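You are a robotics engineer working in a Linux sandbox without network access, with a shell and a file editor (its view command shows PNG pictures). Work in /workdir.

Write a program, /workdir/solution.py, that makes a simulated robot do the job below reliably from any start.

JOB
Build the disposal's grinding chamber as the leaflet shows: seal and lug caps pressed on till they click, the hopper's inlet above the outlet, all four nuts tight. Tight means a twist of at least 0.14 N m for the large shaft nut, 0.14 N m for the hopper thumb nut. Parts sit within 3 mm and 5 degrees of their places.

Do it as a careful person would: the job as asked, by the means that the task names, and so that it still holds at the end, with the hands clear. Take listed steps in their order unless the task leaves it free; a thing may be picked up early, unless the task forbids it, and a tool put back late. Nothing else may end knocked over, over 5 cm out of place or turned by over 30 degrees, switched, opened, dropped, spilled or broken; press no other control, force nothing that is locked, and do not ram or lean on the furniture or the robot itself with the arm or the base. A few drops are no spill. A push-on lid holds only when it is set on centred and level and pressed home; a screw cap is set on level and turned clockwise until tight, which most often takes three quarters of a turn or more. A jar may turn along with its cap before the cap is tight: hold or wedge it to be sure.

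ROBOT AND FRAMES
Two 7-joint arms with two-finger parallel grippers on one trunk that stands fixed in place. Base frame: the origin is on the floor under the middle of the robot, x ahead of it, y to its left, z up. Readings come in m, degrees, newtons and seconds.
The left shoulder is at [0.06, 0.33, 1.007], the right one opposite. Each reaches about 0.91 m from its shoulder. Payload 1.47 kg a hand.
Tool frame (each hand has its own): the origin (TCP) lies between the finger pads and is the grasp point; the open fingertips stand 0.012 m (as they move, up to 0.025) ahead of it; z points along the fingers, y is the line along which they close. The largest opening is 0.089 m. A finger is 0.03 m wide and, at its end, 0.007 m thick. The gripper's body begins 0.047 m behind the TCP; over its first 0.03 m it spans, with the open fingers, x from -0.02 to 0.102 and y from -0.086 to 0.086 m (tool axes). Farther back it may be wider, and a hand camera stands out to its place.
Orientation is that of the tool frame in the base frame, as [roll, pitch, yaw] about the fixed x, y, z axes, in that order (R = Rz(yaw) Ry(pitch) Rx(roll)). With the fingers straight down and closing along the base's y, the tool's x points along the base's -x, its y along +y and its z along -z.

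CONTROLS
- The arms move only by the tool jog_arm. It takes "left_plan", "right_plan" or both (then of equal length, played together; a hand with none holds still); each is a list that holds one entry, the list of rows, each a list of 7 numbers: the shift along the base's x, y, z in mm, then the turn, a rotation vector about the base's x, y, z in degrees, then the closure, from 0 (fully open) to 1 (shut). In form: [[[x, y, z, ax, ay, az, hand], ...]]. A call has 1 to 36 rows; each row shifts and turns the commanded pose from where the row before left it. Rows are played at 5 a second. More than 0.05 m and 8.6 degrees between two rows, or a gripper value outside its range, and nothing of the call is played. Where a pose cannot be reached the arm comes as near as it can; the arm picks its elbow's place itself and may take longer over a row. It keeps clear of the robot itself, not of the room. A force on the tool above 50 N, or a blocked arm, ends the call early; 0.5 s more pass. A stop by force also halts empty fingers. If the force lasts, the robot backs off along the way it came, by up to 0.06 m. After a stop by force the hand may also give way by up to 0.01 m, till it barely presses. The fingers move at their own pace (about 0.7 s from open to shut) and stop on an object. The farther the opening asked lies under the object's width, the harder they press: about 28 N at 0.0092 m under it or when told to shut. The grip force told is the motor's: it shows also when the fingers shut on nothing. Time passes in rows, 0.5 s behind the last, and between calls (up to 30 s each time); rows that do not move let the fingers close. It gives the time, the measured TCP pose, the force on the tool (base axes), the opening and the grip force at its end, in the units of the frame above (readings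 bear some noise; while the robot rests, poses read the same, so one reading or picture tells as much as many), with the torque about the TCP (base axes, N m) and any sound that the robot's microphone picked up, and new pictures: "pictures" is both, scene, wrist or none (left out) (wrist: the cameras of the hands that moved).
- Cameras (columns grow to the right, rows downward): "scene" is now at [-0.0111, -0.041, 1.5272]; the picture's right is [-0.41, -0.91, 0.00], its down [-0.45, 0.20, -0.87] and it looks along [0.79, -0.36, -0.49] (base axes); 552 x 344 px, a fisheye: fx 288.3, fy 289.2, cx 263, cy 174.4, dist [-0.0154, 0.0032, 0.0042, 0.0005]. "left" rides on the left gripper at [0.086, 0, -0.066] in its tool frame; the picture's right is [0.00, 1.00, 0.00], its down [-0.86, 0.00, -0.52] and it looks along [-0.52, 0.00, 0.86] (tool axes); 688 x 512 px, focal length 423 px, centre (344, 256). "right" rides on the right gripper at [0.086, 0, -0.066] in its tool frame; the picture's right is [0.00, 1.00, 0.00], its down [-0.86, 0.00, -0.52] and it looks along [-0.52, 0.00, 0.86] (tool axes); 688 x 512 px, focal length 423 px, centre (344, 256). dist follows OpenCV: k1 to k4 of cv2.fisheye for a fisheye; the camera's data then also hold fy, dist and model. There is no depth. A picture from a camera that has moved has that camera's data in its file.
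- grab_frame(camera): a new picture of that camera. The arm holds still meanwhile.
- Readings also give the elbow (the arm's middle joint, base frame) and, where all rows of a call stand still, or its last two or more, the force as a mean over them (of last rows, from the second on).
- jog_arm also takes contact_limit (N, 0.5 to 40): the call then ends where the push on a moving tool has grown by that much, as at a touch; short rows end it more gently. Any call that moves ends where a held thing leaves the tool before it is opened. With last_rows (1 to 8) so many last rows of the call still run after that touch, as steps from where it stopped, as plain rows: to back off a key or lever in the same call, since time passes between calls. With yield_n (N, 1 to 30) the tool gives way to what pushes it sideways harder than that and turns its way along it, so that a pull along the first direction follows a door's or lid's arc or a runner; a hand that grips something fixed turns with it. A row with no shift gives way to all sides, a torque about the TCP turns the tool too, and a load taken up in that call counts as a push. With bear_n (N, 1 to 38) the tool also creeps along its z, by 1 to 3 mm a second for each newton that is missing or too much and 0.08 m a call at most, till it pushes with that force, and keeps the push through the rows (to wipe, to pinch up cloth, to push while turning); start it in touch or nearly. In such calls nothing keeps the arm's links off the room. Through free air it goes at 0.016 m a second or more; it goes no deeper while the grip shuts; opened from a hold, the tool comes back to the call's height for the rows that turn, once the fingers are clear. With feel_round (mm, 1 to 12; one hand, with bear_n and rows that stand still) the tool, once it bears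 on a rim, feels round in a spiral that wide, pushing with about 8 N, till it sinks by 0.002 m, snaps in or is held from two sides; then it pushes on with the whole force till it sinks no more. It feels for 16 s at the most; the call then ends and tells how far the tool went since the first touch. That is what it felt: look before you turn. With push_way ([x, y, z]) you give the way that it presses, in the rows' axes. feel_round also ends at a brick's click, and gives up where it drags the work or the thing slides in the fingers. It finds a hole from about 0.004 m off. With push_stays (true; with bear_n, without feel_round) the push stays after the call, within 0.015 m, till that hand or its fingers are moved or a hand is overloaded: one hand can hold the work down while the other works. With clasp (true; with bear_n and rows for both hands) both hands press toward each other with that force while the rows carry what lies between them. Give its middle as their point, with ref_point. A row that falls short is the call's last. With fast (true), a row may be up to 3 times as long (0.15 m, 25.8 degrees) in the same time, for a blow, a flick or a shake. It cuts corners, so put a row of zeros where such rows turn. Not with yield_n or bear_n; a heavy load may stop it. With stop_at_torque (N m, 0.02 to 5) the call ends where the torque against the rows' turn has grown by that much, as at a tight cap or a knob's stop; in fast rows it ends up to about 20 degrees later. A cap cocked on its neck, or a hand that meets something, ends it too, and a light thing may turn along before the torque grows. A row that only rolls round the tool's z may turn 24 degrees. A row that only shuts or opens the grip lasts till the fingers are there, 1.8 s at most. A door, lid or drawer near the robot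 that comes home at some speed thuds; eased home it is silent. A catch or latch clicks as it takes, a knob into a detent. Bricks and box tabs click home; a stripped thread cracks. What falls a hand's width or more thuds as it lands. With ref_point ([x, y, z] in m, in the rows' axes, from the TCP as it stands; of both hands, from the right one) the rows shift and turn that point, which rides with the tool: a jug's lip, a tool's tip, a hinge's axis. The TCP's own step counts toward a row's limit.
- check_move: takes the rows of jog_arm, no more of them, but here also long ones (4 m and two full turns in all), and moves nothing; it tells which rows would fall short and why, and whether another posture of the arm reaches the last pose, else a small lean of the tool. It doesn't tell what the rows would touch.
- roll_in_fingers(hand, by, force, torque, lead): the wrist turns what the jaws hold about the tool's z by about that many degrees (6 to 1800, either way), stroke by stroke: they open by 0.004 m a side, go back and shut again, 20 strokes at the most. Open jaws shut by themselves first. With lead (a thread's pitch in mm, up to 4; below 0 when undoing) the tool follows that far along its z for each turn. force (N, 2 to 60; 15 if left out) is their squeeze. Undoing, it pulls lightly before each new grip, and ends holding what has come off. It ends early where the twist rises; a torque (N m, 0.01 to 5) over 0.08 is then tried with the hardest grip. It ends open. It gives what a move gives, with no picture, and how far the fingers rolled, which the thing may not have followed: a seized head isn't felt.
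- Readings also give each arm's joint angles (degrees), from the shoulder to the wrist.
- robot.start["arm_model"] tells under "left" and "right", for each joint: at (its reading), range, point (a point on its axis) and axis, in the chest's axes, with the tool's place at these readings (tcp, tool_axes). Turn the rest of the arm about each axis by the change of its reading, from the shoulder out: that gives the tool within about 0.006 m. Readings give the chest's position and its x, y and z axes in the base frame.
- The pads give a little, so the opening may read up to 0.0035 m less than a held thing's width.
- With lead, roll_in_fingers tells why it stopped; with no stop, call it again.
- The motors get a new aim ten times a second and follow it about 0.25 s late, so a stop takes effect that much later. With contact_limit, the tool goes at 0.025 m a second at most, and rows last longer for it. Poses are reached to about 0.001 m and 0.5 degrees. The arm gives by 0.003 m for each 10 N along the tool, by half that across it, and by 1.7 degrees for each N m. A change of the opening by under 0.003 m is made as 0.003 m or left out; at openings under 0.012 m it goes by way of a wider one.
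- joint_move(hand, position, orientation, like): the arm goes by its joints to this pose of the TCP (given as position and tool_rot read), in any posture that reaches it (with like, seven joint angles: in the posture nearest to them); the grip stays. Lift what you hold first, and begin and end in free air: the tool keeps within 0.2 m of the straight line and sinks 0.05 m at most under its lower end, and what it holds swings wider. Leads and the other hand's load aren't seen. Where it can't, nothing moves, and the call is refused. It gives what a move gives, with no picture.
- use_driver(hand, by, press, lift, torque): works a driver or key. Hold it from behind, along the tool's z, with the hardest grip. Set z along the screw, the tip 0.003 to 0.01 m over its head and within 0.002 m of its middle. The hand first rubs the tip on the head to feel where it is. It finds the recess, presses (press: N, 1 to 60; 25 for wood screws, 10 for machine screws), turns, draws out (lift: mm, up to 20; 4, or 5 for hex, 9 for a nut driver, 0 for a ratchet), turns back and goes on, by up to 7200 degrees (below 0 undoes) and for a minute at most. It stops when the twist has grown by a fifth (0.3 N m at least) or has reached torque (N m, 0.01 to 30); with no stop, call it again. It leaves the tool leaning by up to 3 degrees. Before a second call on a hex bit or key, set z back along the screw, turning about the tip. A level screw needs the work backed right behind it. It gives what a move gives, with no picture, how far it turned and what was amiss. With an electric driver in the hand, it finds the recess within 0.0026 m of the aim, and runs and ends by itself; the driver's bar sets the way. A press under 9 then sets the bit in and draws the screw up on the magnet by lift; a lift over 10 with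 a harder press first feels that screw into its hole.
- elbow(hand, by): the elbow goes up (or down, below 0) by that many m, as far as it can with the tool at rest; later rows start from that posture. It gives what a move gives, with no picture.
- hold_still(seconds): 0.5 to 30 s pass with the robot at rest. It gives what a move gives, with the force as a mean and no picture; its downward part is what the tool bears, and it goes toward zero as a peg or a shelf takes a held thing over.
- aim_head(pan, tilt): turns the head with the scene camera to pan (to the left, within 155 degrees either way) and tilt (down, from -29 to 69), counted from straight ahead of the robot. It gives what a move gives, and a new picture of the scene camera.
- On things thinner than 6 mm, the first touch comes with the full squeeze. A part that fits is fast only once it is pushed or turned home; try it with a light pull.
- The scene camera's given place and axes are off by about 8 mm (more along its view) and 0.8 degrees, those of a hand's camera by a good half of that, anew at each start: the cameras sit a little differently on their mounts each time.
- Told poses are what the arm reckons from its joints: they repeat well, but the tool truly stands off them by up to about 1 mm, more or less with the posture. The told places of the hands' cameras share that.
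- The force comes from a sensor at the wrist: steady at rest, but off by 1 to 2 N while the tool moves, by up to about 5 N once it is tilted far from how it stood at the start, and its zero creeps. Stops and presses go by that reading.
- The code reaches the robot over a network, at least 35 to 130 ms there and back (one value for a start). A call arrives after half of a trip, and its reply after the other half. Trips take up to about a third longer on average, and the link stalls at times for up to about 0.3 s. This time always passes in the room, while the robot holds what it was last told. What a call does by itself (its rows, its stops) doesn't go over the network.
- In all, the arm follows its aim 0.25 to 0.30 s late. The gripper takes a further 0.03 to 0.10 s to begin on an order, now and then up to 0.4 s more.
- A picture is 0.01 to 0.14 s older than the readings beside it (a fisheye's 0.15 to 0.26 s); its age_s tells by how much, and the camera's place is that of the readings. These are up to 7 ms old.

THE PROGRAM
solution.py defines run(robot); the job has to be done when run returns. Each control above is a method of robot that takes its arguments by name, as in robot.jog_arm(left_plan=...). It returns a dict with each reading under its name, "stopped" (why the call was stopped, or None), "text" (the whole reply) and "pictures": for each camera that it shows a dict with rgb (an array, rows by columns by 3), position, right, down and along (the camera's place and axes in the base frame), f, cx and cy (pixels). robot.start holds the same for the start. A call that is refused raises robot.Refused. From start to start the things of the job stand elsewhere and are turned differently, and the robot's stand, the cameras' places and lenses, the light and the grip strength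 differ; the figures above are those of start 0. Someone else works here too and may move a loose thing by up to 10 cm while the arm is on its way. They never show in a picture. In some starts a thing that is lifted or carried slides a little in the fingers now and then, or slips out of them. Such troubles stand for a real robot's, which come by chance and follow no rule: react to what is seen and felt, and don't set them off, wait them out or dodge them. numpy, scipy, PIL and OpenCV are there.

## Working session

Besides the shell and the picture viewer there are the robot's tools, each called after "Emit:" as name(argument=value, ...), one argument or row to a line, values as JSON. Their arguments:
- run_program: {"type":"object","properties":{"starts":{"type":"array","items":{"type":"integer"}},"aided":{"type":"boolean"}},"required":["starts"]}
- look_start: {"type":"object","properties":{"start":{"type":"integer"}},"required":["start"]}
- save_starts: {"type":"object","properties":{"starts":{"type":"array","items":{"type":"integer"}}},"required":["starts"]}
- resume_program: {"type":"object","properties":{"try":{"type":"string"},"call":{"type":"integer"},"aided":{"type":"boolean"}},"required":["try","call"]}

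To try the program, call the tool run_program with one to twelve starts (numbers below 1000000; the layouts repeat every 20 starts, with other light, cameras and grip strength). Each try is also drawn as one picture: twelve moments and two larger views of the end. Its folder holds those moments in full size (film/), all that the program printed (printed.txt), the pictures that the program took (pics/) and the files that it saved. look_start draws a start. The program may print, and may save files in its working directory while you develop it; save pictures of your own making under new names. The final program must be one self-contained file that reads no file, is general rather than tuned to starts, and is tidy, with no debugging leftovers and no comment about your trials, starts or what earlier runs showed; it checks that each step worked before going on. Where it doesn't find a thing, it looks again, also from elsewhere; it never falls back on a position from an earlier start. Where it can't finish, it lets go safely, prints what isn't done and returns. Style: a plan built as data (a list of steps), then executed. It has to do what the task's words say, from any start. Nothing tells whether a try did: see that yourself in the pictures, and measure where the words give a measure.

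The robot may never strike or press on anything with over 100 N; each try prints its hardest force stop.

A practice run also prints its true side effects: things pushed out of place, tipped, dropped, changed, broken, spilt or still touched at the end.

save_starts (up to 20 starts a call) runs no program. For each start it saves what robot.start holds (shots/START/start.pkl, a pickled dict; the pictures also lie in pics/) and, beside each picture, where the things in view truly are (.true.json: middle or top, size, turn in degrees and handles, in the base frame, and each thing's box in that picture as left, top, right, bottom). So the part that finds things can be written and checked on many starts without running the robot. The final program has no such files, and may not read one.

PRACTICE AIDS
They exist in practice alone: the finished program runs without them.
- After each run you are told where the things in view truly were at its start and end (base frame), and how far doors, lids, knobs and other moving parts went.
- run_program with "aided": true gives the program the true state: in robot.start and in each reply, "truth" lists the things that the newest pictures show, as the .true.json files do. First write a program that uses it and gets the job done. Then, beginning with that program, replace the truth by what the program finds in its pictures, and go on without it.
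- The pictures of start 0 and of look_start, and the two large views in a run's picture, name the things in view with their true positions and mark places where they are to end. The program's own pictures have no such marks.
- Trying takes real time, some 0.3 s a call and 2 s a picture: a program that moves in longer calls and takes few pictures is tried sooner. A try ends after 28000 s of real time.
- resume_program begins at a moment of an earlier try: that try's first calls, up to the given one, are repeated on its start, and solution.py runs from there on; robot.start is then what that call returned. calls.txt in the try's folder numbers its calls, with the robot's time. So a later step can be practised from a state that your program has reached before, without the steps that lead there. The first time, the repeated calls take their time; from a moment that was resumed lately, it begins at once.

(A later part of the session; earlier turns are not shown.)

```bash
cd /workdir && wc -l src/*.py && cat src/a_geometry.py src/b_catalogue.py
```

```text
  199 src/a_geometry.py
  134 src/b_catalogue.py
  149 src/c_vision.py
  170 src/d_arm.py
  239 src/e_bench.py
  195 src/f_work.py
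  483 src/g_build.py
 1569 total
"""Builds the grinding chamber of a waste disposal as its leaflet shows.

Every part is known by its shape and found by fitting that shape's edges to the hand cameras' pictures.
Lengths are in mm, angles in degrees, and poses are 4x4 matrices in the base frame.
"""
import re
from copy import copy
from dataclasses import dataclass
from functools import lru_cache

import cv2
import numpy as np
from scipy.spatial.transform import Rotation

inv, norm = np.linalg.inv, np.linalg.norm
UP = np.array([0.0, 0.0, 1.0])


class Trouble(Exception):
    """Something did not go as intended."""


# ---------------------------------------------------------------- geometry

def spin(vector):
    return Rotation.from_rotvec(vector, degrees=True).as_matrix()


def unspin(matrix):
    return Rotation.from_matrix(matrix).as_rotvec(degrees=True)


def frame(place=(0, 0, 0), axes=np.eye(3)):
    pose = np.eye(4)
    pose[:3, :3], pose[:3, 3] = axes, place
    return pose


def level(place=(0, 0, 0), yaw=0.0):
    return frame(place, spin(yaw * UP))


def shifted(pose, by):
    return frame(pose[:3, 3] + by, pose[:3, :3])


def apply(pose, points):
    return points @ pose[:3, :3].T + pose[:3, 3]


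def heading(angle):
    angle = np.radians(angle)
    return np.stack([np.cos(angle), np.sin(angle), 0 * angle], -1)


def bearing(vector):
    return float(np.degrees(np.arctan2(vector[1], vector[0])))


def yaw_of(pose):
    return bearing(pose[:3, 0])


def tilt_of(pose):
    return float(np.degrees(np.arccos(np.clip(pose[2, 2], -1, 1))))


def wrap(angle, period=360):
    return (angle + period / 2) % period - period / 2


def apart(a, b):
    """Level distance between two poses."""
    return float(norm(a[:2, 3] - b[:2, 3]))


def attitude(azimuth, lean=0.0):
    """Axes of a tool that points down, its camera toward the azimuth and its fingers leaning that way."""
    return spin(azimuth * UP) @ spin([0, -lean, 0]) @ np.diag([1.0, -1.0, -1.0])


class Round:
    """A tube. `show` lists its edges that can be seen: top, bottom, sides, the hole's top and its low end."""

    def __init__(self, radius, low, high, hole=0.0, at=np.eye(4), show="tbsh", rough=False):
        self.radius, self.low, self.high, self.hole = radius, low, high, hole
        self.at, self.back, self.show, self.rough = at, inv(at), show, rough

    def edges(self, eye):
        for mark, radius, z in (("t", self.radius, self.high), ("b", self.radius, self.low),
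                                ("h", self.hole, self.high), ("l", self.hole, self.low)):
            if mark in self.show and radius:
                angles = np.linspace(0, 360, int(12 + 1.8 * radius), endpoint=False)
                yield radius * heading(angles) + z * UP, heading(angles + 90)
        if "s" in self.show:
            half = np.degrees(np.arccos(min(1.0, self.radius / norm(eye[:2]))))
            heights = np.linspace(self.low, self.high, 7 + int((self.high - self.low) / 4))[1:-1, None] * UP
            for side in (-half, half):
                yield self.radius * heading(bearing(eye) + side) + heights, np.tile(UP, (len(heights), 1))

    def hides(self, points, eye, skin=0.2):
        rays = eye - points
        ends = np.clip((np.array([[self.low + skin], [self.high - skin]]) - points[:, 2]) / (rays[:, 2] + 1e-9), 0, 1)
        first, last = ends.min(0), ends.max(0)
        start, way = points[:, :2], rays[:, :2]
        nearest = np.clip(-(start * way).sum(1) / ((way * way).sum(1) + 1e-9), first, last)
        off = [norm(start + way * t[:, None], axis=1) for t in (nearest, first, last)]
        return (last > first) & (off[0] < self.radius - skin) & (np.maximum(off[1], off[2]) > self.hole + skin)

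    def gap(self, points):
        off = norm(points[:, :2], axis=1)
        across = np.maximum(off - self.radius, self.hole - off) if self.hole else off - self.radius
        return np.maximum(across, np.maximum(self.low - points[:, 2], points[:, 2] - self.high))

    def skin(self):
        ring = self.radius * heading(np.linspace(0, 360, int(8 + self.radius / 2), endpoint=False))
        return np.concatenate([ring + z * UP for z in np.linspace(self.low, self.high, 3)])


class Slab:
    """A prism over a convex, counterclockwise outline. `show` lists its top and bottom edges that can be seen.

    If it is `joined` to another solid, the side that closes the outline shows no edge.
    """

    def __init__(self, outline, low, high, at=np.eye(4), show="tb", rough=False, joined=False):
        self.joined, self.corners = joined, np.c_[np.array(outline, float), np.zeros(len(outline))]
        self.low, self.high, self.at, self.back, self.show, self.rough = low, high, at, inv(at), show, rough
        self.sides = np.roll(self.corners, -1, 0) - self.corners
        outward = np.cross(self.sides, UP) / norm(self.sides, axis=1)[:, None]
        self.normals = np.r_[outward, [UP, -UP]]
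        self.offsets = np.r_[(outward * self.corners).sum(1), high, -low]

    def rim(self, spacing):
        counts = np.ceil(norm(self.sides, axis=1) / spacing).astype(int)
        counts[-1] *= not self.joined
        shares = np.concatenate([(np.arange(n) + 0.5) / n for n in counts if n])[:, None]
        sides = np.repeat(self.sides, counts, 0)
        return np.repeat(self.corners, counts, 0) + shares * sides, sides / norm(sides, axis=1)[:, None]

    def edges(self, eye):
        points, ways = self.rim(np.sqrt(norm(self.sides, axis=1).max()) / 2)
        for mark, z in (("t", self.high), ("b", self.low)):
            if mark in self.show:
                yield points + z * UP, ways

    def hides(self, points, eye, skin=0.2):
        slopes = (eye - points) @ self.normals.T + 1e-9
        crossings = (self.offsets - skin - points @ self.normals.T) / slopes
        return np.where(slopes < 0, crossings, 0).max(1) < np.where(slopes > 0, crossings, 1).min(1).clip(None, 1)

    def gap(self, points):
        return (points @ self.normals.T - self.offsets).max(1)

    def skin(self):
        rim = np.r_[self.corners, self.rim(3 + norm(self.sides, axis=1).max() / 15)[0]]
        return np.concatenate([rim + z * UP for z in np.linspace(self.low, self.high, int(2 + (self.high - self.low) / 15))])


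def box(xs, ys, zs, **more):
    (x0, x1), (y0, y1) = sorted(xs), sorted(ys)
    return Slab([(x0, y0), (x1, y0), (x1, y1), (x0, y1)], *sorted(zs), **more)


def mirrored(half):
    """The outline that has these corners, given outward along x, on either side of the x axis."""
    return [(x, -y) for x, y in half] + half[::-1]


class Shape:
    """A rigid set of solids."""

    def __init__(self, *solids):
        self.solids = solids
        self.skin = np.concatenate([apply(s.at, s.skin()) for s in solids])
        self.radius, self.size = norm(self.skin[:, :2], axis=1).max(), norm(self.skin, axis=1).max()
        self.low, self.high = self.skin[:, 2].min(), self.skin[:, 2].max()

    def placed(self, pose):
        """Its solids, moved to a pose."""
        for solid in map(copy, self.solids):
            solid.at = pose @ solid.at
            solid.back = inv(solid.at)
            yield solid

    def edges(self, eye, rough):
        """Points and directions of the edges that face the eye; the rough ones only serve to find the shape."""
        found = [(apply(s.at, points), ways @ s.at[:3, :3].T) for s in self.solids if rough or not s.rough
                 for points, ways in s.edges(apply(s.back, eye))]
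        points, ways = (np.concatenate(column) for column in zip(*found))
        open_ = ~self.hides(points, eye)
        return points[open_], ways[open_]

    def hides(self, points, eye):
        return np.any([s.hides(apply(s.back, points), apply(s.back, eye)) for s in self.solids], 0)

    def gap(self, points):
        return np.min([s.gap(apply(s.back, points)) for s in self.solids], 0)


# ---------------------------------------------------------------- the things of the job

@dataclass(eq=False)
class Grip:
    """How a kind of part is held."""
    width: float                # opening of the fingers on it
    tips: float                 # height of the fingertips over its underside
    offset: float = 0.0         # from its axis to the wall that is pinched; 0 to hold it across
    slack: float = 10.0         # how much wider the fingers open around it
    squeeze: float = 15.0       # how far under its width they are told to shut
    lean: float = 25.0          # the most that the tool may lean
    step: float = 15.0          # the azimuths at which it can be held are multiples of this
    soft: bool = False          # whether it squashes in the fingers

    @property
    def wide(self):
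        return self.width + self.slack


@dataclass(eq=False)
class Kind:
    name: str
    shape: Shape
    period: float = 0.0         # the turn after which it looks the same; 0 if it is round
    hue: float | None = None    # None if it is grey or black
    face: tuple = (0, 0, 0)     # inner radius, outer radius and height of a face that shows its colour
    likes: tuple = (0,)         # turns after which it looks nearly the same
    grip: Grip | None = None


@dataclass(eq=False)
class Thing:
    kind: Kind
    pose: np.ndarray
    score: float = 0.0

    def __post_init__(self):
        self.shape = self.kind.shape

    @property
    def place(self):
        return self.pose[:3, 3]

    def gap(self, points):
        return self.shape.gap(apply(inv(self.pose), points))


STUDS = [level(92 * heading(angle), angle) for angle in (90, 210, 330)]
PINS = [level((x, 0, 0)) for x in (-31, 31)]
FLANGE = 121.0                  # the motor's origin is the top of its flange, this far above the table
TRAY_FLOOR = 4.0
STICKS = 12.0
FINGER = 15.0                   # half of a finger's width


def ears(low, high, root):
    return [Slab(mirrored([root, (95.8, 10.5), (102.8, 4.8)]), low, high, level(yaw=yaw_of(stud)), joined=True)
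            for stud in STUDS]


def pipe(radius, height, start, end):
    return Round(radius, start, end, at=frame(height * UP, spin([90, 0, 0])), show="ts", rough=True)


def mark(radius, height, at=np.eye(4)):
    """A circle that is drawn on a face."""
    return Round(radius, height - 0.01, height, radius, at, show="t")


TRAY = [box((-125, 125), (-165, 165), (0, TRAY_FLOOR), show=""),
        *[box((121 * s, 124 * s), (-155, 155), (0, 11), show="t") for s in (-1, 1)],
        *[box((-115, 115), (160.5 * s, 163.5 * s), (0, 11), show="t") for s in (-1, 1)]]
RACK = np.array([-35.5, -90.0, STICKS])     # the middle of the two sticks on the hopper's tray


MOTOR = Kind("motor", Shape(
    Round(69.05, -5.8, 0, show="tb"), Round(49.17, 0, 3.55, 44.06, show="tbhl"),
    Round(8.7, 0, 8.8), Round(6.2, 8.8, 19, show="s"), Round(6.2, 19, 39, show=""),
    Round(4, 39, 49.2, show="s"), Round(3, 49.2, 50.1, show="t"),
    *ears(-5.8, 0, (66.7, 17.5)),
    *[solid for stud in STUDS for solid in (
        Round(8.9, 0, 8, at=stud), Round(2.85, 8, 25.3, at=stud, show="s"), Round(2.1, 25.3, 26.1, at=stud, show="t"))],
    Round(64.4, -32.2, -5.8, show="b", rough=True), Round(63.3, -103.5, -32.2, show="bs", rough=True), pipe(14.3, -18, 60, 87.5),
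    box((-100, 100), (-100, 100), (-FLANGE, -103.5), show="t", rough=True)), period=360, likes=(0, 120, 240))
PARTS_TRAY = Kind("parts tray", Shape(*TRAY), period=180)
HOPPER_TRAY = Kind("hopper tray", Shape(*TRAY, *[
    box((-65, 65), (y - 2.8, y + 2.8), (TRAY_FLOOR - STICKS, 0), at=level(RACK), show="t") for y in (-35, 35)]), period=180, likes=(0, 180))

SEAL = Kind("shaft seal", Shape(Round(17.9, 0, 8.8, 9.6, show="tbshl"), mark(15.6, 8.8), mark(12.9, 8.8)), hue=135, face=(10, 17.5, 9),
            grip=Grip(36, 1.5, squeeze=4, lean=0, soft=True))
SPACER = Kind("shaft spacer", Shape(Round(13, 0, 10, 6.8, show="tbshl")), hue=218, face=(8, 12, 10),
              grip=Grip(25.5, 1.5, lean=15))
FLYWHEEL = Kind("flywheel", Shape(
    Round(47, 0, 4), Round(14, 4, 20, 6.75, show="tbs"),
    *[solid for pin in PINS for solid in (Round(3.45, 4, 13, at=pin), Round(2.5, 13, 19, at=pin, show="ts"))],
    *[mark(2.6, 4, level(39 * heading(side + angle))) for side in (90, 270) for angle in range(-40, 41, 20)]),
    period=180, face=(16, 44, 4), grip=Grip(26.4, 5.5))
SHAFT_NUT = Kind("shaft nut", Shape(Round(12.3, 0, 12.1, 4.25, show="th"), Round(12.8, 3, 11.2, 5, show="bs")),
                 hue=42, face=(6, 12, 12), grip=Grip(26, 3, lean=0))
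LUG = Kind("swivel lug", Shape(Round(8.5, 0, 9, 4, show="tbsl"), mark(4.5, 9), Slab(mirrored([(6.2, 5.8), (15.3, 4.15)]), 0, 9, joined=True)),
           period=360, face=(5, 7.5, 9), grip=Grip(16.8, 1.5, lean=15, step=180))
CAP = Kind("lug cap", Shape(Round(7.45, 0, 9.15), Round(6.5, 9.15, 10, show="t")), hue=22, face=(1, 6, 10), grip=Grip(14.8, 1.5, lean=0))
RING = Kind("grind ring", Shape(Round(54, 0, 36, 50.35, show="tbshl")), face=(51.5, 53, 36),
            grip=Grip(5.5, 24.5, offset=51.2, slack=11, lean=15))
GASKET = Kind("body gasket", Shape(Round(64, 2, 8.1, 54.6, show="tbshl"), Round(63, 0, 2, 55.5, show="")), hue=6, face=(57, 62, 8),
              grip=Grip(10.7, 3.5, offset=58.5, lean=0))
HOPPER = Kind("hopper", Shape(
    Round(68, 0, 5, 55, show="tbs"), Round(58.5, 5, 60, 55, show="tbs"),
    *[Round(58.5 - 4 * k, 60 + 5.75 * (k - 1), 60 + 5.75 * k, 37.8, show="") for k in (1, 2, 3, 4)],
    Round(42.5, 83, 105, 37.8), *ears(0, 5, (65.6, 17.7)),
    *[mark(4.35, 5, stud) for stud in STUDS], pipe(10.2, 46.8, 58, 85.3)),
    period=360, face=(39, 41.5, 105), likes=(0, 120, 240), grip=Grip(83.5, 89, slack=5.5))
THUMB_NUT = Kind("thumb nut", Shape(Round(10.4, 0, 12, 3.35, show="th"), Round(10.9, 3, 11.2, 5, show="bs"), mark(6.5, 12)),
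                 face=(4.5, 9.5, 12), grip=Grip(22, 3, lean=0))


def fingertips(opening):
    """How far the fingertips stand ahead of the TCP."""
    return float(np.sqrt(52 ** 2 - (opening - 20) ** 2 / 4) - 27)


@lru_cache(None)
def hand_kind(opening, whole=False):
    tip, half = fingertips(opening), opening / 2
    fingers = [solid for s in (-1, 1) for solid in (
        box((-FINGER, FINGER), (s * half, s * (half + 7)), (tip - 17, tip)),
        box((-FINGER, FINGER), (s * half, s * (half + 13)), (tip - 45, tip - 17)),
        box((-FINGER, FINGER), (s * half, s * (half + 26)), (tip - 58, tip - 45)),
        box((-FINGER, FINGER), (s * half, s * max(64, half + 42)), (-75, tip - 58)))]
    body = [box((-20, 26), (-52, 52), (-110, -47)), Round(42, -300, -110),
            box((-57, -20), (-22, 22), (-122, -78)), box((72, 104), (-17, 17), (-100, -60))]
    return Kind("hand", Shape(*fingers, *(body if whole else [])))
```

```bash
cd /workdir && cat src/c_vision.py src/d_arm.py
```

```text
# ---------------------------------------------------------------- vision

class View:
    """A picture, with the camera's pose corrected by the error of its mount."""

    def __init__(self, picture, mount=np.eye(4), hand=None):
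        axes = Rotation.from_matrix(np.array([picture[name] for name in ("right", "down", "along")]).T).as_matrix()
        self.told, self.mount, self.hand = frame(1000 * np.array(picture["position"]), axes), mount, hand
        self.focal = np.array([picture["f"], picture.get("fy", picture["f"])])
        self.centre = np.array([picture["cx"], picture["cy"]]) - 0.5
        self.fisheye = picture.get("dist")
        self.rgb = np.asarray(picture["rgb"], np.float32)
        self.image = cv2.GaussianBlur(np.log(self.rgb + 25), (0, 0), 0.7)

    @property
    def pose(self):
        return self.told @ self.mount

    @property
    def eye(self):
        return self.pose[:3, 3]

    def project(self, points):
        seen = apply(inv(self.pose), points)
        flat = seen[..., :2] / np.maximum(seen[..., 2:], 1.0)
        if self.fisheye is not None:
            off = norm(flat, axis=-1, keepdims=True) + 1e-9
            angle = np.arctan(off)
            flat = flat / off * angle * np.polyval([*self.fisheye[::-1], 1], angle ** 2)
        return flat * self.focal + self.centre

    def within(self, pixels, border=4):
        return ((pixels > border) & (pixels < np.array(self.rgb.shape[1::-1]) - 1 - border)).all(-1)

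    def shows(self, points, others):
        """Which of the points lie in the picture and behind nothing."""
        shown = self.within(self.project(points))
        for thing in [*others, *([self.hand] if self.hand else [])]:
            back = inv(thing.pose)
            if shown.any():
                shown[shown] = ~thing.shape.hides(apply(back, points[shown]), apply(back, self.eye))
        return shown

    def sample(self, image, pixels, how=cv2.INTER_LINEAR):
        return cv2.remap(image, pixels.astype(np.float32), None, how, borderMode=cv2.BORDER_REPLICATE)

    def colours(self, grid):
        """Hue, saturation and brightness at a grid of points."""
        return cv2.split(cv2.cvtColor(self.sample(self.rgb, self.project(grid)) / 255, cv2.COLOR_RGB2HSV))

    def nearest_edges(self, points, ways, width):
        """For each point of an edge: the edge's normal in the picture, the pixel where it shows, and how clearly."""
        pixels = self.project(points)
        along = self.project(points + 0.1 * ways) - pixels
        along /= norm(along, axis=1)[:, None] + 1e-12
        normals = along[:, ::-1] * [-1, 1]
        steps = np.arange(-np.ceil(2.5 * width) - 1.5, np.ceil(2.5 * width) + 1.6, 0.5)
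        lines = pixels[:, None] + normals[:, None] * steps[:, None]
        profile = sum(self.sample(self.image, lines + side * along[:, None], cv2.INTER_CUBIC) for side in (-1, 0, 1)) / 3
        slope = norm(profile[:, 2:] - profile[:, :-2], axis=2) / np.sqrt(3)
        before, here, after, steps = slope[:, :-2], slope[:, 1:-1], slope[:, 2:], steps[2:-2]
        clear = ((here >= before) & (here > after)) * here ** 2 / (here ** 2 + 0.02 ** 2)
        best = np.arange(len(points)), (clear * here ** 0.3 * np.exp(-0.5 * (steps / (1.3 * width)) ** 2)).argmax(1)
        fine = 0.25 * (before[best] - after[best]) / (before[best] - 2 * here[best] + after[best] - 1e-9)
        return normals, pixels + normals * (steps[best[1]] + fine.clip(-0.5, 0.5))[:, None], clear[best]

    def edge_map(self, grid):
        """Edges on a level grid of points, as vectors of twice their direction, at most 1 long."""
        pixels = self.project(grid)
        spacing = norm(pixels[len(grid) // 2, len(grid) // 2] - pixels[len(grid) // 2, len(grid) // 2 - 1])
        image = self.sample(cv2.GaussianBlur(self.image, (0, 0), 0.3 + 0.35 * spacing), pixels)
        dx, dy = (cv2.Sobel(image, -1, *order, scale=1 / 8) for order in ((0, 1), (1, 0)))
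        doubled = np.stack([(dy * dy - dx * dx).mean(2), -2 * (dx * dy).mean(2)], -1)
        doubled *= (self.within(pixels) / (norm(doubled, axis=2) + 0.025 ** 2))[..., None].astype(np.float32)
        return doubled


def fit(kind, pose, views, slack, others=(), widths=(3, 2, 1.5, 1, 1), axes=np.eye(3), mount_slack=0.0, rough=False):
    """Moves a shape until its edges lie on those of the pictures, and tells how well they do.

    `slack` is the expected error of the pose along and about the given axes; `mount_slack` is that of
    the camera's mount, which is corrected in the views.
    """
    spread = np.r_[slack, np.zeros(6) + mount_slack] + 1e-4
    total, score = np.zeros(12), 0.0
    for width in widths:
        slopes, misses, weights, count = [], [], [], 0
        for view in views:
            points, ways = kind.shape.edges(apply(inv(pose), view.eye), rough)
            points, ways = apply(pose, points), ways @ pose[:3, :3].T
            shown = view.shows(points, others)
            count += len(points)
            if shown.any():
                points, camera = points[shown], view.pose[:3, :3]
                normals, found, clear = view.nearest_edges(points, ways[shown], width)
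                pixels = view.project(points)
                push = np.stack([((view.project(points + 0.01 * e) - pixels) * normals).sum(1) * 100 for e in np.eye(3)], 1)
                slopes.append(np.c_[push @ axes, np.radians(np.cross(points - pose[:3, 3], push) @ axes),
                                    -push @ camera, -np.radians(np.cross(points - view.eye, push) @ camera)])
                misses.append(((pixels - found) * normals).sum(1))
                weights.append(clear)
        if not slopes:
            return Thing(kind, pose)
        slopes, misses, weights = np.concatenate(slopes), np.concatenate(misses), np.concatenate(weights)
        step = np.zeros(12)
        for _ in range(5):
            trust = slopes.T * weights / (1 + ((misses + slopes @ step) / (0.6 * width)) ** 2) / max(1, width) ** 2
            step = -np.linalg.solve(trust @ slopes + np.diag(spread ** -2), trust @ misses + total * spread ** -2)
        total += step
        pose = frame(pose[:3, 3] + axes @ step[:3], spin(axes @ step[3:6]) @ pose[:3, :3])
        for view in views:
            view.mount = view.mount @ frame(step[6:9], spin(step[9:]))
        score = (weights * (abs(misses + slopes @ step) < 1)).sum() / max(len(misses), 0.2 * count)
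    return Thing(kind, pose, float(score))


def search(kind, view, centre, reach, yaws=None, count=1):
    """The likeliest poses of an upright thing within `reach` of a point, at that point's height."""
    shape = kind.shape
    cell = float(np.clip(norm(view.eye - centre) / view.focal[0] * (1 + shape.radius / 100), 0.7, 4))
    if yaws is None:
        yaws = np.arange(0, kind.period, np.degrees(2 * cell / shape.radius)) if kind.period else [0.0]
    half, pad = int(reach / cell) + 1, int(shape.radius / cell) + 2
    line = np.arange(-half - pad, half + pad + 1) * cell
    grid = np.stack(np.meshgrid(line, line, [0.0], indexing="ij"), -1)[:, :, 0] + centre
    edges_at = lru_cache(None)(lambda height: np.moveaxis(view.edge_map(grid + height * UP), 2, 0).copy())
    size = 2 * half + 1
    best, best_yaw = np.full((size, size), -1, np.float32), np.zeros((size, size))
    for yaw in yaws:
        pose = level(centre, yaw)
        points, ways = shape.edges(apply(inv(pose), view.eye), True)
        chosen = np.flatnonzero(abs(ways[:, 2]) < 0.01)
        chosen = chosen[np.linspace(0, len(chosen) - 1, min(len(chosen), 160)).astype(int)]
        total = np.zeros((size, size), np.float32)
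        for point, way in zip(points[chosen] @ pose[:3, :3].T, ways[chosen] @ pose[:3, :3].T):
            i, j = np.round(point[:2] / cell).astype(int) + pad
            window = edges_at(round(point[2]))[:, i:i + size, j:j + size]
            total += window[0] * np.float32(way[0] ** 2 - way[1] ** 2) + window[1] * np.float32(2 * way[0] * way[1])
        better = total / len(chosen) > best
        best[better], best_yaw[better] = total[better] / len(chosen), yaw
    poses, room = [], int(min(shape.radius, 12) / cell)
    for _ in range(count):
        i, j = np.unravel_index(best.argmax(), best.shape)
        if best[i, j] > 0.05:
            poses.append(level(grid[i + pad, j + pad], best_yaw[i, j]))
        best[max(0, i - room):i + room + 1, max(0, j - room):j + room + 1] = -1
    return poses


# ---------------------------------------------------------------- an arm

FULL_OPENING = 89.0
CAMERA = np.array([86.0, 0.0, -66.0])           # in the tool frame
SIGHT = np.array([-0.43, 0.0, 0.903])           # the line of sight that passes just over the fingers
WRIST = np.array([0.0, 0.0, -265.0])
ROLL_LIMIT = 168.0
ROWS = 36


def viewpoint(target, azimuth, lean, distance):
    axes = attitude(azimuth, lean)
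    return frame(target - axes @ (CAMERA + distance * SIGHT), axes)


class Arm:
    def __init__(self, robot, side):
        self.robot, self.side, self.readings = robot, side, robot.start
        model = robot.start["arm_model"][side]
        chest = frame(1000 * np.array(robot.start["chest position"]), np.array(robot.start["chest axes"]).T)
        self.zero, self.limits = np.array(model["at"]), np.array(model["range"])
        self.axes = np.array(model["axis"]) @ chest[:3, :3].T
        self.axes /= norm(self.axes, axis=1)[:, None]
        self.pivots = apply(chest, 1000 * np.array(model["point"]))
        self.tool = chest @ frame(1000 * np.array(model["tcp"]), spin(unspin(np.array(model["tool_axes"]).T)))
        self.shoulder = self.pivots[1]
        self.outward = np.sign(self.shoulder[1])
        self.asked, self.clicked = self.opening, False
        self.mount, self.calibrated = np.eye(4), False
        self.load, self.hold = None, np.eye(4)              # the part in the fingers and its pose in the tool frame
        self.taken = None                                   # how the part first showed there

    # readings

    def reading(self, name):
        return np.array(self.readings[f"{self.side}_{name}"], float)

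    @property
    def pose(self):
        return frame(1000 * self.reading("position"), Rotation.from_euler("xyz", self.reading("tool_rot"), degrees=True).as_matrix())

    @property
    def opening(self):
        return 1000 * float(self.reading("opening"))

    @property
    def grips(self):
        """Whether the fingers press on something."""
        return self.reading("finger_force") > 1.5 and self.opening > 2.5

    # kinematics

    def forward(self, joints):
        turned, moved = np.tile(np.eye(3), (len(joints), 1, 1)), np.zeros((len(joints), 3))
        axes, pivots = [], []
        for axis, pivot, angles in zip(self.axes, self.pivots, (joints - self.zero).T):
            axes.append(turned @ axis)
            pivots.append(turned @ pivot + moved)
            turned = turned @ spin(angles[:, None] * axis)
            moved = pivots[-1] - turned @ pivot
        return turned @ self.tool[:3, :3], turned @ self.tool[:3, 3] + moved, np.stack(axes, 1), np.stack(pivots, 1)

    def solve(self, poses):
        """Joint angles for the tool poses, and whether each is reached."""
        poses = np.reshape(poses, (-1, 4, 4))
        way = poses[:, :3, 3] - self.shoulder
        joints = np.tile([0, 10, 0, 100, 0, 70, 0.0], (len(poses), 1))
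        joints[:, 0] = np.sign(self.axes[0, 2]) * np.degrees(np.arctan2(way[:, 1], way[:, 0]))
        turned, _, axes, _ = self.forward(joints)
        camera = np.einsum("nji,nj->ni", turned, poses[:, :3, 0])
        joints[:, 6] = np.degrees(np.arctan2(camera[:, 1], camera[:, 0])) * np.sign((axes[:, 6] * turned[:, :, 2]).sum(1))
        free, lever = [0, 1, 3, 4, 5, 6], 250.0
        for count in range(25):
            if count == 8 and self.side == "right":         # tucks the elbow in, away from the wall cabinet
                joints[:, 2] = np.clip(-2.5 * joints[:, 1], -35, 20)
                joints[:, 0] -= joints[:, 2] / 2
            turned, place, axes, pivots = self.forward(joints)
            error = np.c_[poses[:, :3, 3] - place, lever * np.radians(unspin(poses[:, :3, :3] @ turned.transpose(0, 2, 1)))]
            slopes = np.concatenate([np.cross(axes, place[:, None] - pivots), lever * axes], 2)[:, free]
            step = np.linalg.solve(slopes @ slopes.transpose(0, 2, 1) + 100 * np.eye(6), slopes @ error[..., None])[..., 0]
            joints[:, free] += np.degrees(step * np.minimum(1, 0.4 / (abs(step).max(1, keepdims=True) + 1e-9)))
            joints[:, 6] = wrap(joints[:, 6])
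            joints[:, :6] = joints[:, :6].clip(self.limits[:6, 0] + 3, self.limits[:6, 1] - 3)
            joints[:, 3] = joints[:, 3].clip(30)
        return joints, (norm(error, axis=1) < 0.5) & (abs(joints[:, 6]) < ROLL_LIMIT)

    def reaches(self, poses):
        return self.solve(poses)[1]

    def radial(self, point):
        return bearing(point - self.shoulder)

    def easiest(self, poses):
        """The first of the poses that can be reached without folding the arm up, if there is one."""
        joints, reached = self.solve(poses)
        return next((pose for pose, fine in zip(poses, reached & (joints[:, 3] < 168)) if fine), None)

    def drawn_in(self, pose):
        """The pose, or the nearest one toward or away from the shoulder that can be reached."""
        outward = heading(self.radial(pose[:3, 3]))
        if (found := self.easiest([shifted(pose, by * outward) for by in sorted(range(-300, 200, 10), key=abs)])) is None:
            raise Trouble(f"the {self.side} arm can't get there")
        return found

    def vantage(self, point, turn, lean, distance):
        """A pose from which the camera sees the point, turned so far from the arm's line and leaning about that much."""
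        azimuth = self.radial(point) + turn
        pose = self.easiest([viewpoint(point, azimuth, a, distance) for a in sorted(range(0, 56, 5), key=lambda a: abs(a - lean))])
        return self.drawn_in(viewpoint(point, azimuth, 55 if abs(turn) < 55 else lean, distance)) if pose is None else pose

    # motion

    def call(self, control, **arguments):
        try:
            self.readings = getattr(self.robot, control)(**arguments)
        except self.robot.Refused as refusal:
            raise Trouble(f"{control} was refused: {refusal}") from None
        self.clicked |= bool(re.search(r"heard.*(snap|click)", self.readings["text"]))
        if self.load:
            self.load.pose = self.pose @ self.hold
        return self.readings["stopped"]

    def row(self, shift=(0, 0, 0), turn=(0, 0, 0), opening=None):
        opening = self.asked if opening is None else opening
        return [float(value) for value in (*shift, *turn, np.clip(1 - opening / FULL_OPENING, 0, 1))]

    def play(self, rows, **options):
        """Plays the rows, and tells why they were stopped, if they were."""
        for first in range(0, len(rows), ROWS):
            if stopped := self.call("jog_arm", **{f"{self.side}_plan": [rows[first:first + ROWS]]}, **options):
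                return stopped
        return None

    def rows_to(self, goal, step):
        shift, turn = goal[:3, 3] - self.pose[:3, 3], unspin(goal[:3, :3] @ self.pose[:3, :3].T)
        count = int(max(norm(shift) / step, norm(turn) / 8)) + 1
        return [self.row(shift / count, turn / count)] * count

    def glide(self, goal, step=22.0):
        """Goes straight to the pose through free air."""
        if stopped := self.play(self.rows_to(goal, step)):
            raise Trouble(stopped)

    def rise(self, height, step=12.0):
        self.glide(shifted(self.pose, height * UP), step)

    def feel(self, goal, step=2.0, limit=4.0):
        """Goes straight toward the pose, and tells whether it touched something."""
        return bool(self.play(self.rows_to(goal, step), contact_limit=limit))

    def swing(self, goal):
        joints = self.solve(goal)[0][0]
        angles = Rotation.from_matrix(goal[:3, :3]).as_euler("xyz", degrees=True)
        if stopped := self.call("joint_move", hand=self.side, position=(goal[:3, 3] / 1000).tolist(),
                                orientation=angles.tolist(), like=joints.tolist()):
            raise Trouble(stopped)

    def open_to(self, opening):
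        self.asked = float(np.clip(opening, 0, FULL_OPENING))
        self.play([self.row()])

    def settle(self):
        self.call("hold_still", seconds=0.5)

    def look(self):
        self.settle()
        picture = self.robot.grab_frame(camera=self.side)["pictures"][self.side]
        return View(picture, self.mount, Thing(hand_kind(round(self.opening)), self.pose))
```

```bash
cd /workdir && cat src/e_bench.py
```

```text
# ---------------------------------------------------------------- the bench: what is where

USUAL_TABLE = 740.0             # where the search begins; the motor's fit then gives the height
TRAY_DISTANCE = 290.0           # about how far to the sides of the motor the search for the trays begins
RESTS = {"left": (300, 410), "right": (300, -340)}
HEADROOM = 45.0
FOUND = 0.45                    # share of a shape's edges that must show in a picture
MOUNT_SLACK = np.array([5, 5, 5, 0.6, 0.6, 0.6])
CALIBRATION_VIEWS = [           # turn from the arm's line, lean, distance, and how far aside the camera aims
    (0, 25, 330, 0), (-60, 15, 240, 60), (-120, 0, 220, 0), (0, 0, 220, -70), (0, 35, 230, 70), (60, 15, 300, -80), (120, 0, 220, 0)]
SURVEY_VIEWS = [                # turn from the arm's line, distance, and how far beyond the tray's middle the camera aims
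    (0, 410, 0), (0, 280, -70), (0, 300, 50), (45, 410, 0), (45, 280, -70), (0, 410, -130), (0, 410, 100)]
SEARCH_VIEWS = [                # turn from the arm's line, and how far ahead and inward of the last known place it aims
    (0, 0, 0), (45, 0, 0), (0, -150, 0), (0, 0, 170), (45, -60, -170), (0, 120, 0)]


def has_colour(thing, view):
    inner, outer, height = thing.kind.face
    face = np.linspace(inner, outer, 6)[:, None, None] * heading(np.arange(0, 360, 15.0)) + height * UP
    hue, saturation, _ = view.colours(apply(thing.pose, face))
    if thing.kind.hue is None:
        return np.mean(saturation > 0.33) < 0.3
    least, share = (0.4, 0.3) if thing.kind.hue < 60 else (0.2, 0.1)    # the trays themselves are of a warm colour
    return np.mean((saturation > least) & (abs(wrap(hue - thing.kind.hue)) < 30)) > share


def resting_slack(kind):
    return [3, 3, 0.3 if kind.grip else 4, 0, 0, 4 * bool(kind.period)]


def sort_out(claims, wanted, known):
    """One thing for each of the wanted kinds, as far as they are found; of two parts in one place the clearer counts."""
    found, wanted = [], list(wanted)
    for thing in sorted(claims, key=lambda claim: -claim.score):
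        rivals = [other for other in (*found, *known) if other.kind.grip and thing.kind.grip]
        alone = all(apart(thing.pose, other.pose) > 0.8 * max(thing.shape.radius, other.shape.radius) for other in rivals)
        if alone and thing.score > FOUND and thing.kind in wanted:
            wanted.remove(thing.kind)
            found.append(thing)
    return found


class Bench:
    def __init__(self, robot):
        self.robot = robot
        self.arms = [Arm(robot, side) for side in ("left", "right")]
        self.motor, self.trays, self.loose, self.fitted = None, [], [], []
        self.active = None

    @property
    def table(self):
        return self.motor.place[2] - FLANGE if self.motor else USUAL_TABLE

    def things(self, *but):
        return [t for t in (self.motor, *self.trays, *self.loose, *self.fitted) if t and t not in but]

    def nearest_arm(self, point):
        return min(self.arms, key=lambda arm: norm(arm.shoulder[:2] - point[:2]))

    def move_motor(self, pose):
        change = pose @ inv(self.motor.pose)
        for thing in (self.motor, *self.fitted):
            thing.pose = change @ thing.pose

    def clearance(self, shape, poses, things, most=10.0):
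        """For each pose, the least gap between the shape and the things or the table."""
        poses = np.reshape(poses, (-1, 4, 4))
        points = shape.skin @ poses[:, :3, :3].transpose(0, 2, 1) + poses[:, None, :3, 3]
        gaps = np.minimum(points[..., 2] - self.table, most)
        for thing in things:
            near = points[..., 2] < thing.place[2] + thing.shape.high + most
            near[near] = norm(points[near][:, :2] - thing.place[:2], axis=1) < thing.shape.radius + most
            if near.any():
                gaps[near] = np.minimum(gaps[near], thing.gap(points[near]))
        return gaps.min(1)

    def settled(self, kind, pose):
        """The pose at the height at which the thing rests there: on the table, a tray or the tray's sticks."""
        if not kind.grip:
            return pose
        height = 0.0
        for tray in self.trays:
            local = apply(inv(tray.pose), pose[:3, 3])
            if (abs(local[:2]) < (125, 165)).all():
                racked = tray.kind is HOPPER_TRAY and kind.shape.radius > 40 and norm(local[:2] - RACK[:2]) < 30
                height = STICKS if racked else TRAY_FLOOR
        return shifted(pose, (self.table + height - pose[2, 3]) * UP)

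    # getting about

    def rest(self, arm):
        self.travel(arm, frame((*RESTS[arm.side], self.table + 330), attitude(0)), alone=False)

    def aloft(self, arm, pose):
        """A pose over this one in which the hand and its load are above everything."""
        points = apply(pose, hand_kind(round(arm.opening), True).shape.skin)
        if arm.load:
            points = np.r_[points, apply(pose @ arm.hold, arm.load.shape.skin)]
        top = max([t.place[2] + t.shape.high for t in self.things(arm.load)], default=USUAL_TABLE + 200)
        lacking = top + HEADROOM - points[:, 2].min()
        return arm.drawn_in(shifted(pose, lacking * UP)) if lacking > 5 else pose

    def travel(self, arm, goal, opening=None, alone=True):
        """Brings the tool to a pose by way of the free air above the bench, with the other arm out of its way."""
        if alone and self.active is not arm:
            self.rest(next(other for other in self.arms if other is not arm))
            self.active = arm
        here = arm.pose
        if (start := self.aloft(arm, here)) is not here:
            arm.glide(start)
        arm.swing(end := self.aloft(arm, goal))
        if opening is not None:
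            arm.open_to(opening)
        if end is not goal:
            arm.glide(goal)

    def overlook(self, arm, point, distance=410.0, turn=0.0):
        self.travel(arm, arm.vantage(point, turn, 25, distance))
        return arm.look()

    # finding things

    def claims(self, kind, view, centre, reach, others, yaws=None):
        """All that might be a thing of this kind, resting near a point."""
        found = [max((fit(kind, self.settled(kind, pose @ level(yaw=turn)), [view], resting_slack(kind), others, rough=True)
                      for turn in kind.likes), key=lambda thing: thing.score)
                 for pose in search(kind, view, centre, reach, yaws, 14 if kind.shape.radius < 20 else 3)]
        return [thing for thing in found if thing.score > FOUND and (not kind.grip or has_colour(thing, view))]

    def detect(self, kind, view, centre, reach, but=(), yaws=None):
        """The clearest thing of a kind near a point that is not yet known, if there is one."""
        others = self.things(*but)
        return next(iter(sort_out(self.claims(kind, view, centre, reach, others, yaws), [kind], others)), None)

    def glimpse_motor(self):
        """Where the head camera sees the motor's wooden board."""
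        grid = np.stack(np.meshgrid(np.arange(150, 1100, 5.0), np.arange(-900, 900, 5.0), [self.table], indexing="ij"), -1)[:, :, 0]
        for pan in (None, 0, -40, 40):
            if pan is not None:
                for arm in self.arms:
                    self.rest(arm)
                self.active = None
            reply = self.robot.start if pan is None else self.robot.aim_head(pan=pan, tilt=50)
            view = View(reply["pictures"]["scene"])
            hue, saturation, value = view.colours(grid)
            wood = (abs(hue - 30) < 14) & (saturation > 0.38) & (value > 0.15)
            wood &= view.within(view.project(grid)) & (norm(grid[..., :2], axis=2) < 1050)
            wood = cv2.morphologyEx(wood.astype(np.float32), cv2.MORPH_OPEN, np.ones((3, 3)))
            share = cv2.GaussianBlur(cv2.blur(wood, (41, 41), borderType=cv2.BORDER_CONSTANT), (0, 0), 3)
            if share.max() > 0.15:
                yield grid.reshape(-1, 3)[share.argmax()]

    def calibrate(self, arm, thing):
        """Finds the error of the camera's mount from views all round a thing, and the thing's pose with it."""
        for _ in range(3):
            views = []
            for turn, lean, distance, aside in CALIBRATION_VIEWS:
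                aim = thing.place + aside * heading(arm.radial(thing.place) + turn + 90)
                self.travel(arm, arm.vantage(aim, turn, lean, distance))
                views.append(arm.look())
            result = calibrated(thing, views, self.things(thing))
            if result.score > 0.55:
                thing.pose, arm.mount, arm.calibrated = result.pose, views[0].mount, True
                print("CAL", arm.side, arm.mount[:3, 3].round(2), unspin(arm.mount[:3, :3]).round(2), result.place.round(2), round(yaw_of(result.pose), 2), round(result.score, 2))  # dbg
                return
            self.relocate(thing, arm)
        raise Trouble(f"the {arm.side} camera could not be calibrated")

    def find_motor(self):
        arm = self.arms[1]
        for point in self.glimpse_motor():
            for turn in (0, -50):
                self.motor = self.detect(MOTOR, self.overlook(arm, point + FLANGE * UP, 330, turn), point + FLANGE * UP, 130)
                if self.motor:
                    return self.calibrate(arm, self.motor)
        raise Trouble("the motor was not found")

    def survey(self, side, tray_kind, kinds):
        """Finds a tray beside the motor and the parts that belong on it."""
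        tray = Thing(tray_kind, level(self.motor.place - FLANGE * UP + TRAY_DISTANCE * heading(bearing(self.motor.place) + side)))
        arm = self.nearest_arm(tray.place)
        self.relocate(tray, arm)
        self.trays = [other for other in self.trays if other.kind is not tray_kind] + [tray]
        if not arm.calibrated:
            sample = Thing(kinds[0], tray.pose)
            self.relocate(sample, arm)
            self.calibrate(arm, sample)
        views, claims = [], []
        for turn, distance, beyond in SURVEY_VIEWS:
            view = self.overlook(arm, tray.place + beyond * heading(arm.radial(tray.place)), distance, turn * arm.outward)
            if not views:
                lying = level((*tray.place[:2], self.table), yaw_of(tray.pose))
                tray.pose = fit(tray_kind, lying, [view], [3, 3, 0, 0, 0, 4], self.things(tray), (8, 6, 4, 3, 2)).pose
            views = [*views[-2:], view]
            claims += [t for kind in dict.fromkeys(kinds) for t in self.claims(kind, view, tray.place + TRAY_FLOOR * UP, 220, self.things())]
            found = sort_out([fit(t.kind, t.pose, views, resting_slack(t.kind), self.things(), rough=True) for t in claims], kinds, self.loose)
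            print("  SURVEY", len(found), "of", len(kinds), " ".join(f"{t.kind.name.split()[-1]}{t.score:.2f}" for t in found))  # dbg
            if len(found) == len(kinds) and len(views) > 1:
                self.loose += found
                return
        raise Trouble("not all of its parts were found")

    def assembly(self):
        """The motor with all that is fitted to it, as one kind of thing."""
        solids = [solid for thing in (self.motor, *self.fitted) for solid in thing.shape.placed(inv(self.motor.pose) @ thing.pose)]
        return Kind(MOTOR.name, Shape(*solids), period=360, likes=MOTOR.likes)

    def relocate(self, thing, arm=None):
        """Finds a thing anew, first where it was and then farther off."""
        is_motor, place = thing is self.motor, self.settled(thing.kind, thing.pose)[:3, 3]
        kind, moving = (self.assembly(), (thing, *self.fitted)) if is_motor else (thing.kind, (thing,))
        arm = arm or min(self.arms, key=lambda arm: (not arm.calibrated, norm(arm.shoulder - place)))
        for turn, ahead, inward in SEARCH_VIEWS:
            centre = place + (ahead, -arm.outward * inward, 0)
            view = self.overlook(arm, centre, 330 if is_motor else 410, turn * arm.outward)
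            if found := self.detect(kind, view, centre, 150, but=moving):
                if is_motor:
                    self.move_motor(found.pose)
                thing.pose = found.pose
                return
        raise Trouble(f"the {thing.kind.name} was not found")


def calibrated(thing, views, others):
    """Fits one pose of the thing and one error of the camera's mount to all the views."""
    kind, yaw = thing.kind, yaw_of(thing.pose)
    places = np.array([(search(kind, view, thing.place, 25, [yaw]) or [thing.pose])[0][:3, 3] for view in views])
    slopes, misses = [], []
    for view, place in zip(views, places):
        across = np.eye(3) - np.outer(place - view.eye, place - view.eye) / norm(place - view.eye) ** 2
        slopes.append(across @ np.c_[np.eye(3)[:, :2], -view.pose[:3, :3]])
        misses.append(across @ (place - thing.place))
    step = np.linalg.lstsq(np.r_[np.concatenate(slopes), 0.1 * np.eye(5)], np.r_[np.concatenate(misses), np.zeros(5)], rcond=None)[0]
    for view in views:
        view.mount = view.mount @ frame(step[2:])
    slack = np.array([5, 5, 0.7 if kind.grip else 10, 0, 0, 2 * bool(kind.period)])
    return fit(kind, shifted(thing.pose, [*step[:2], 0]), views, slack, others, (4, 4, 3, 3, 2, 2, 1.5, 1, 1), mount_slack=MOUNT_SLACK)
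```

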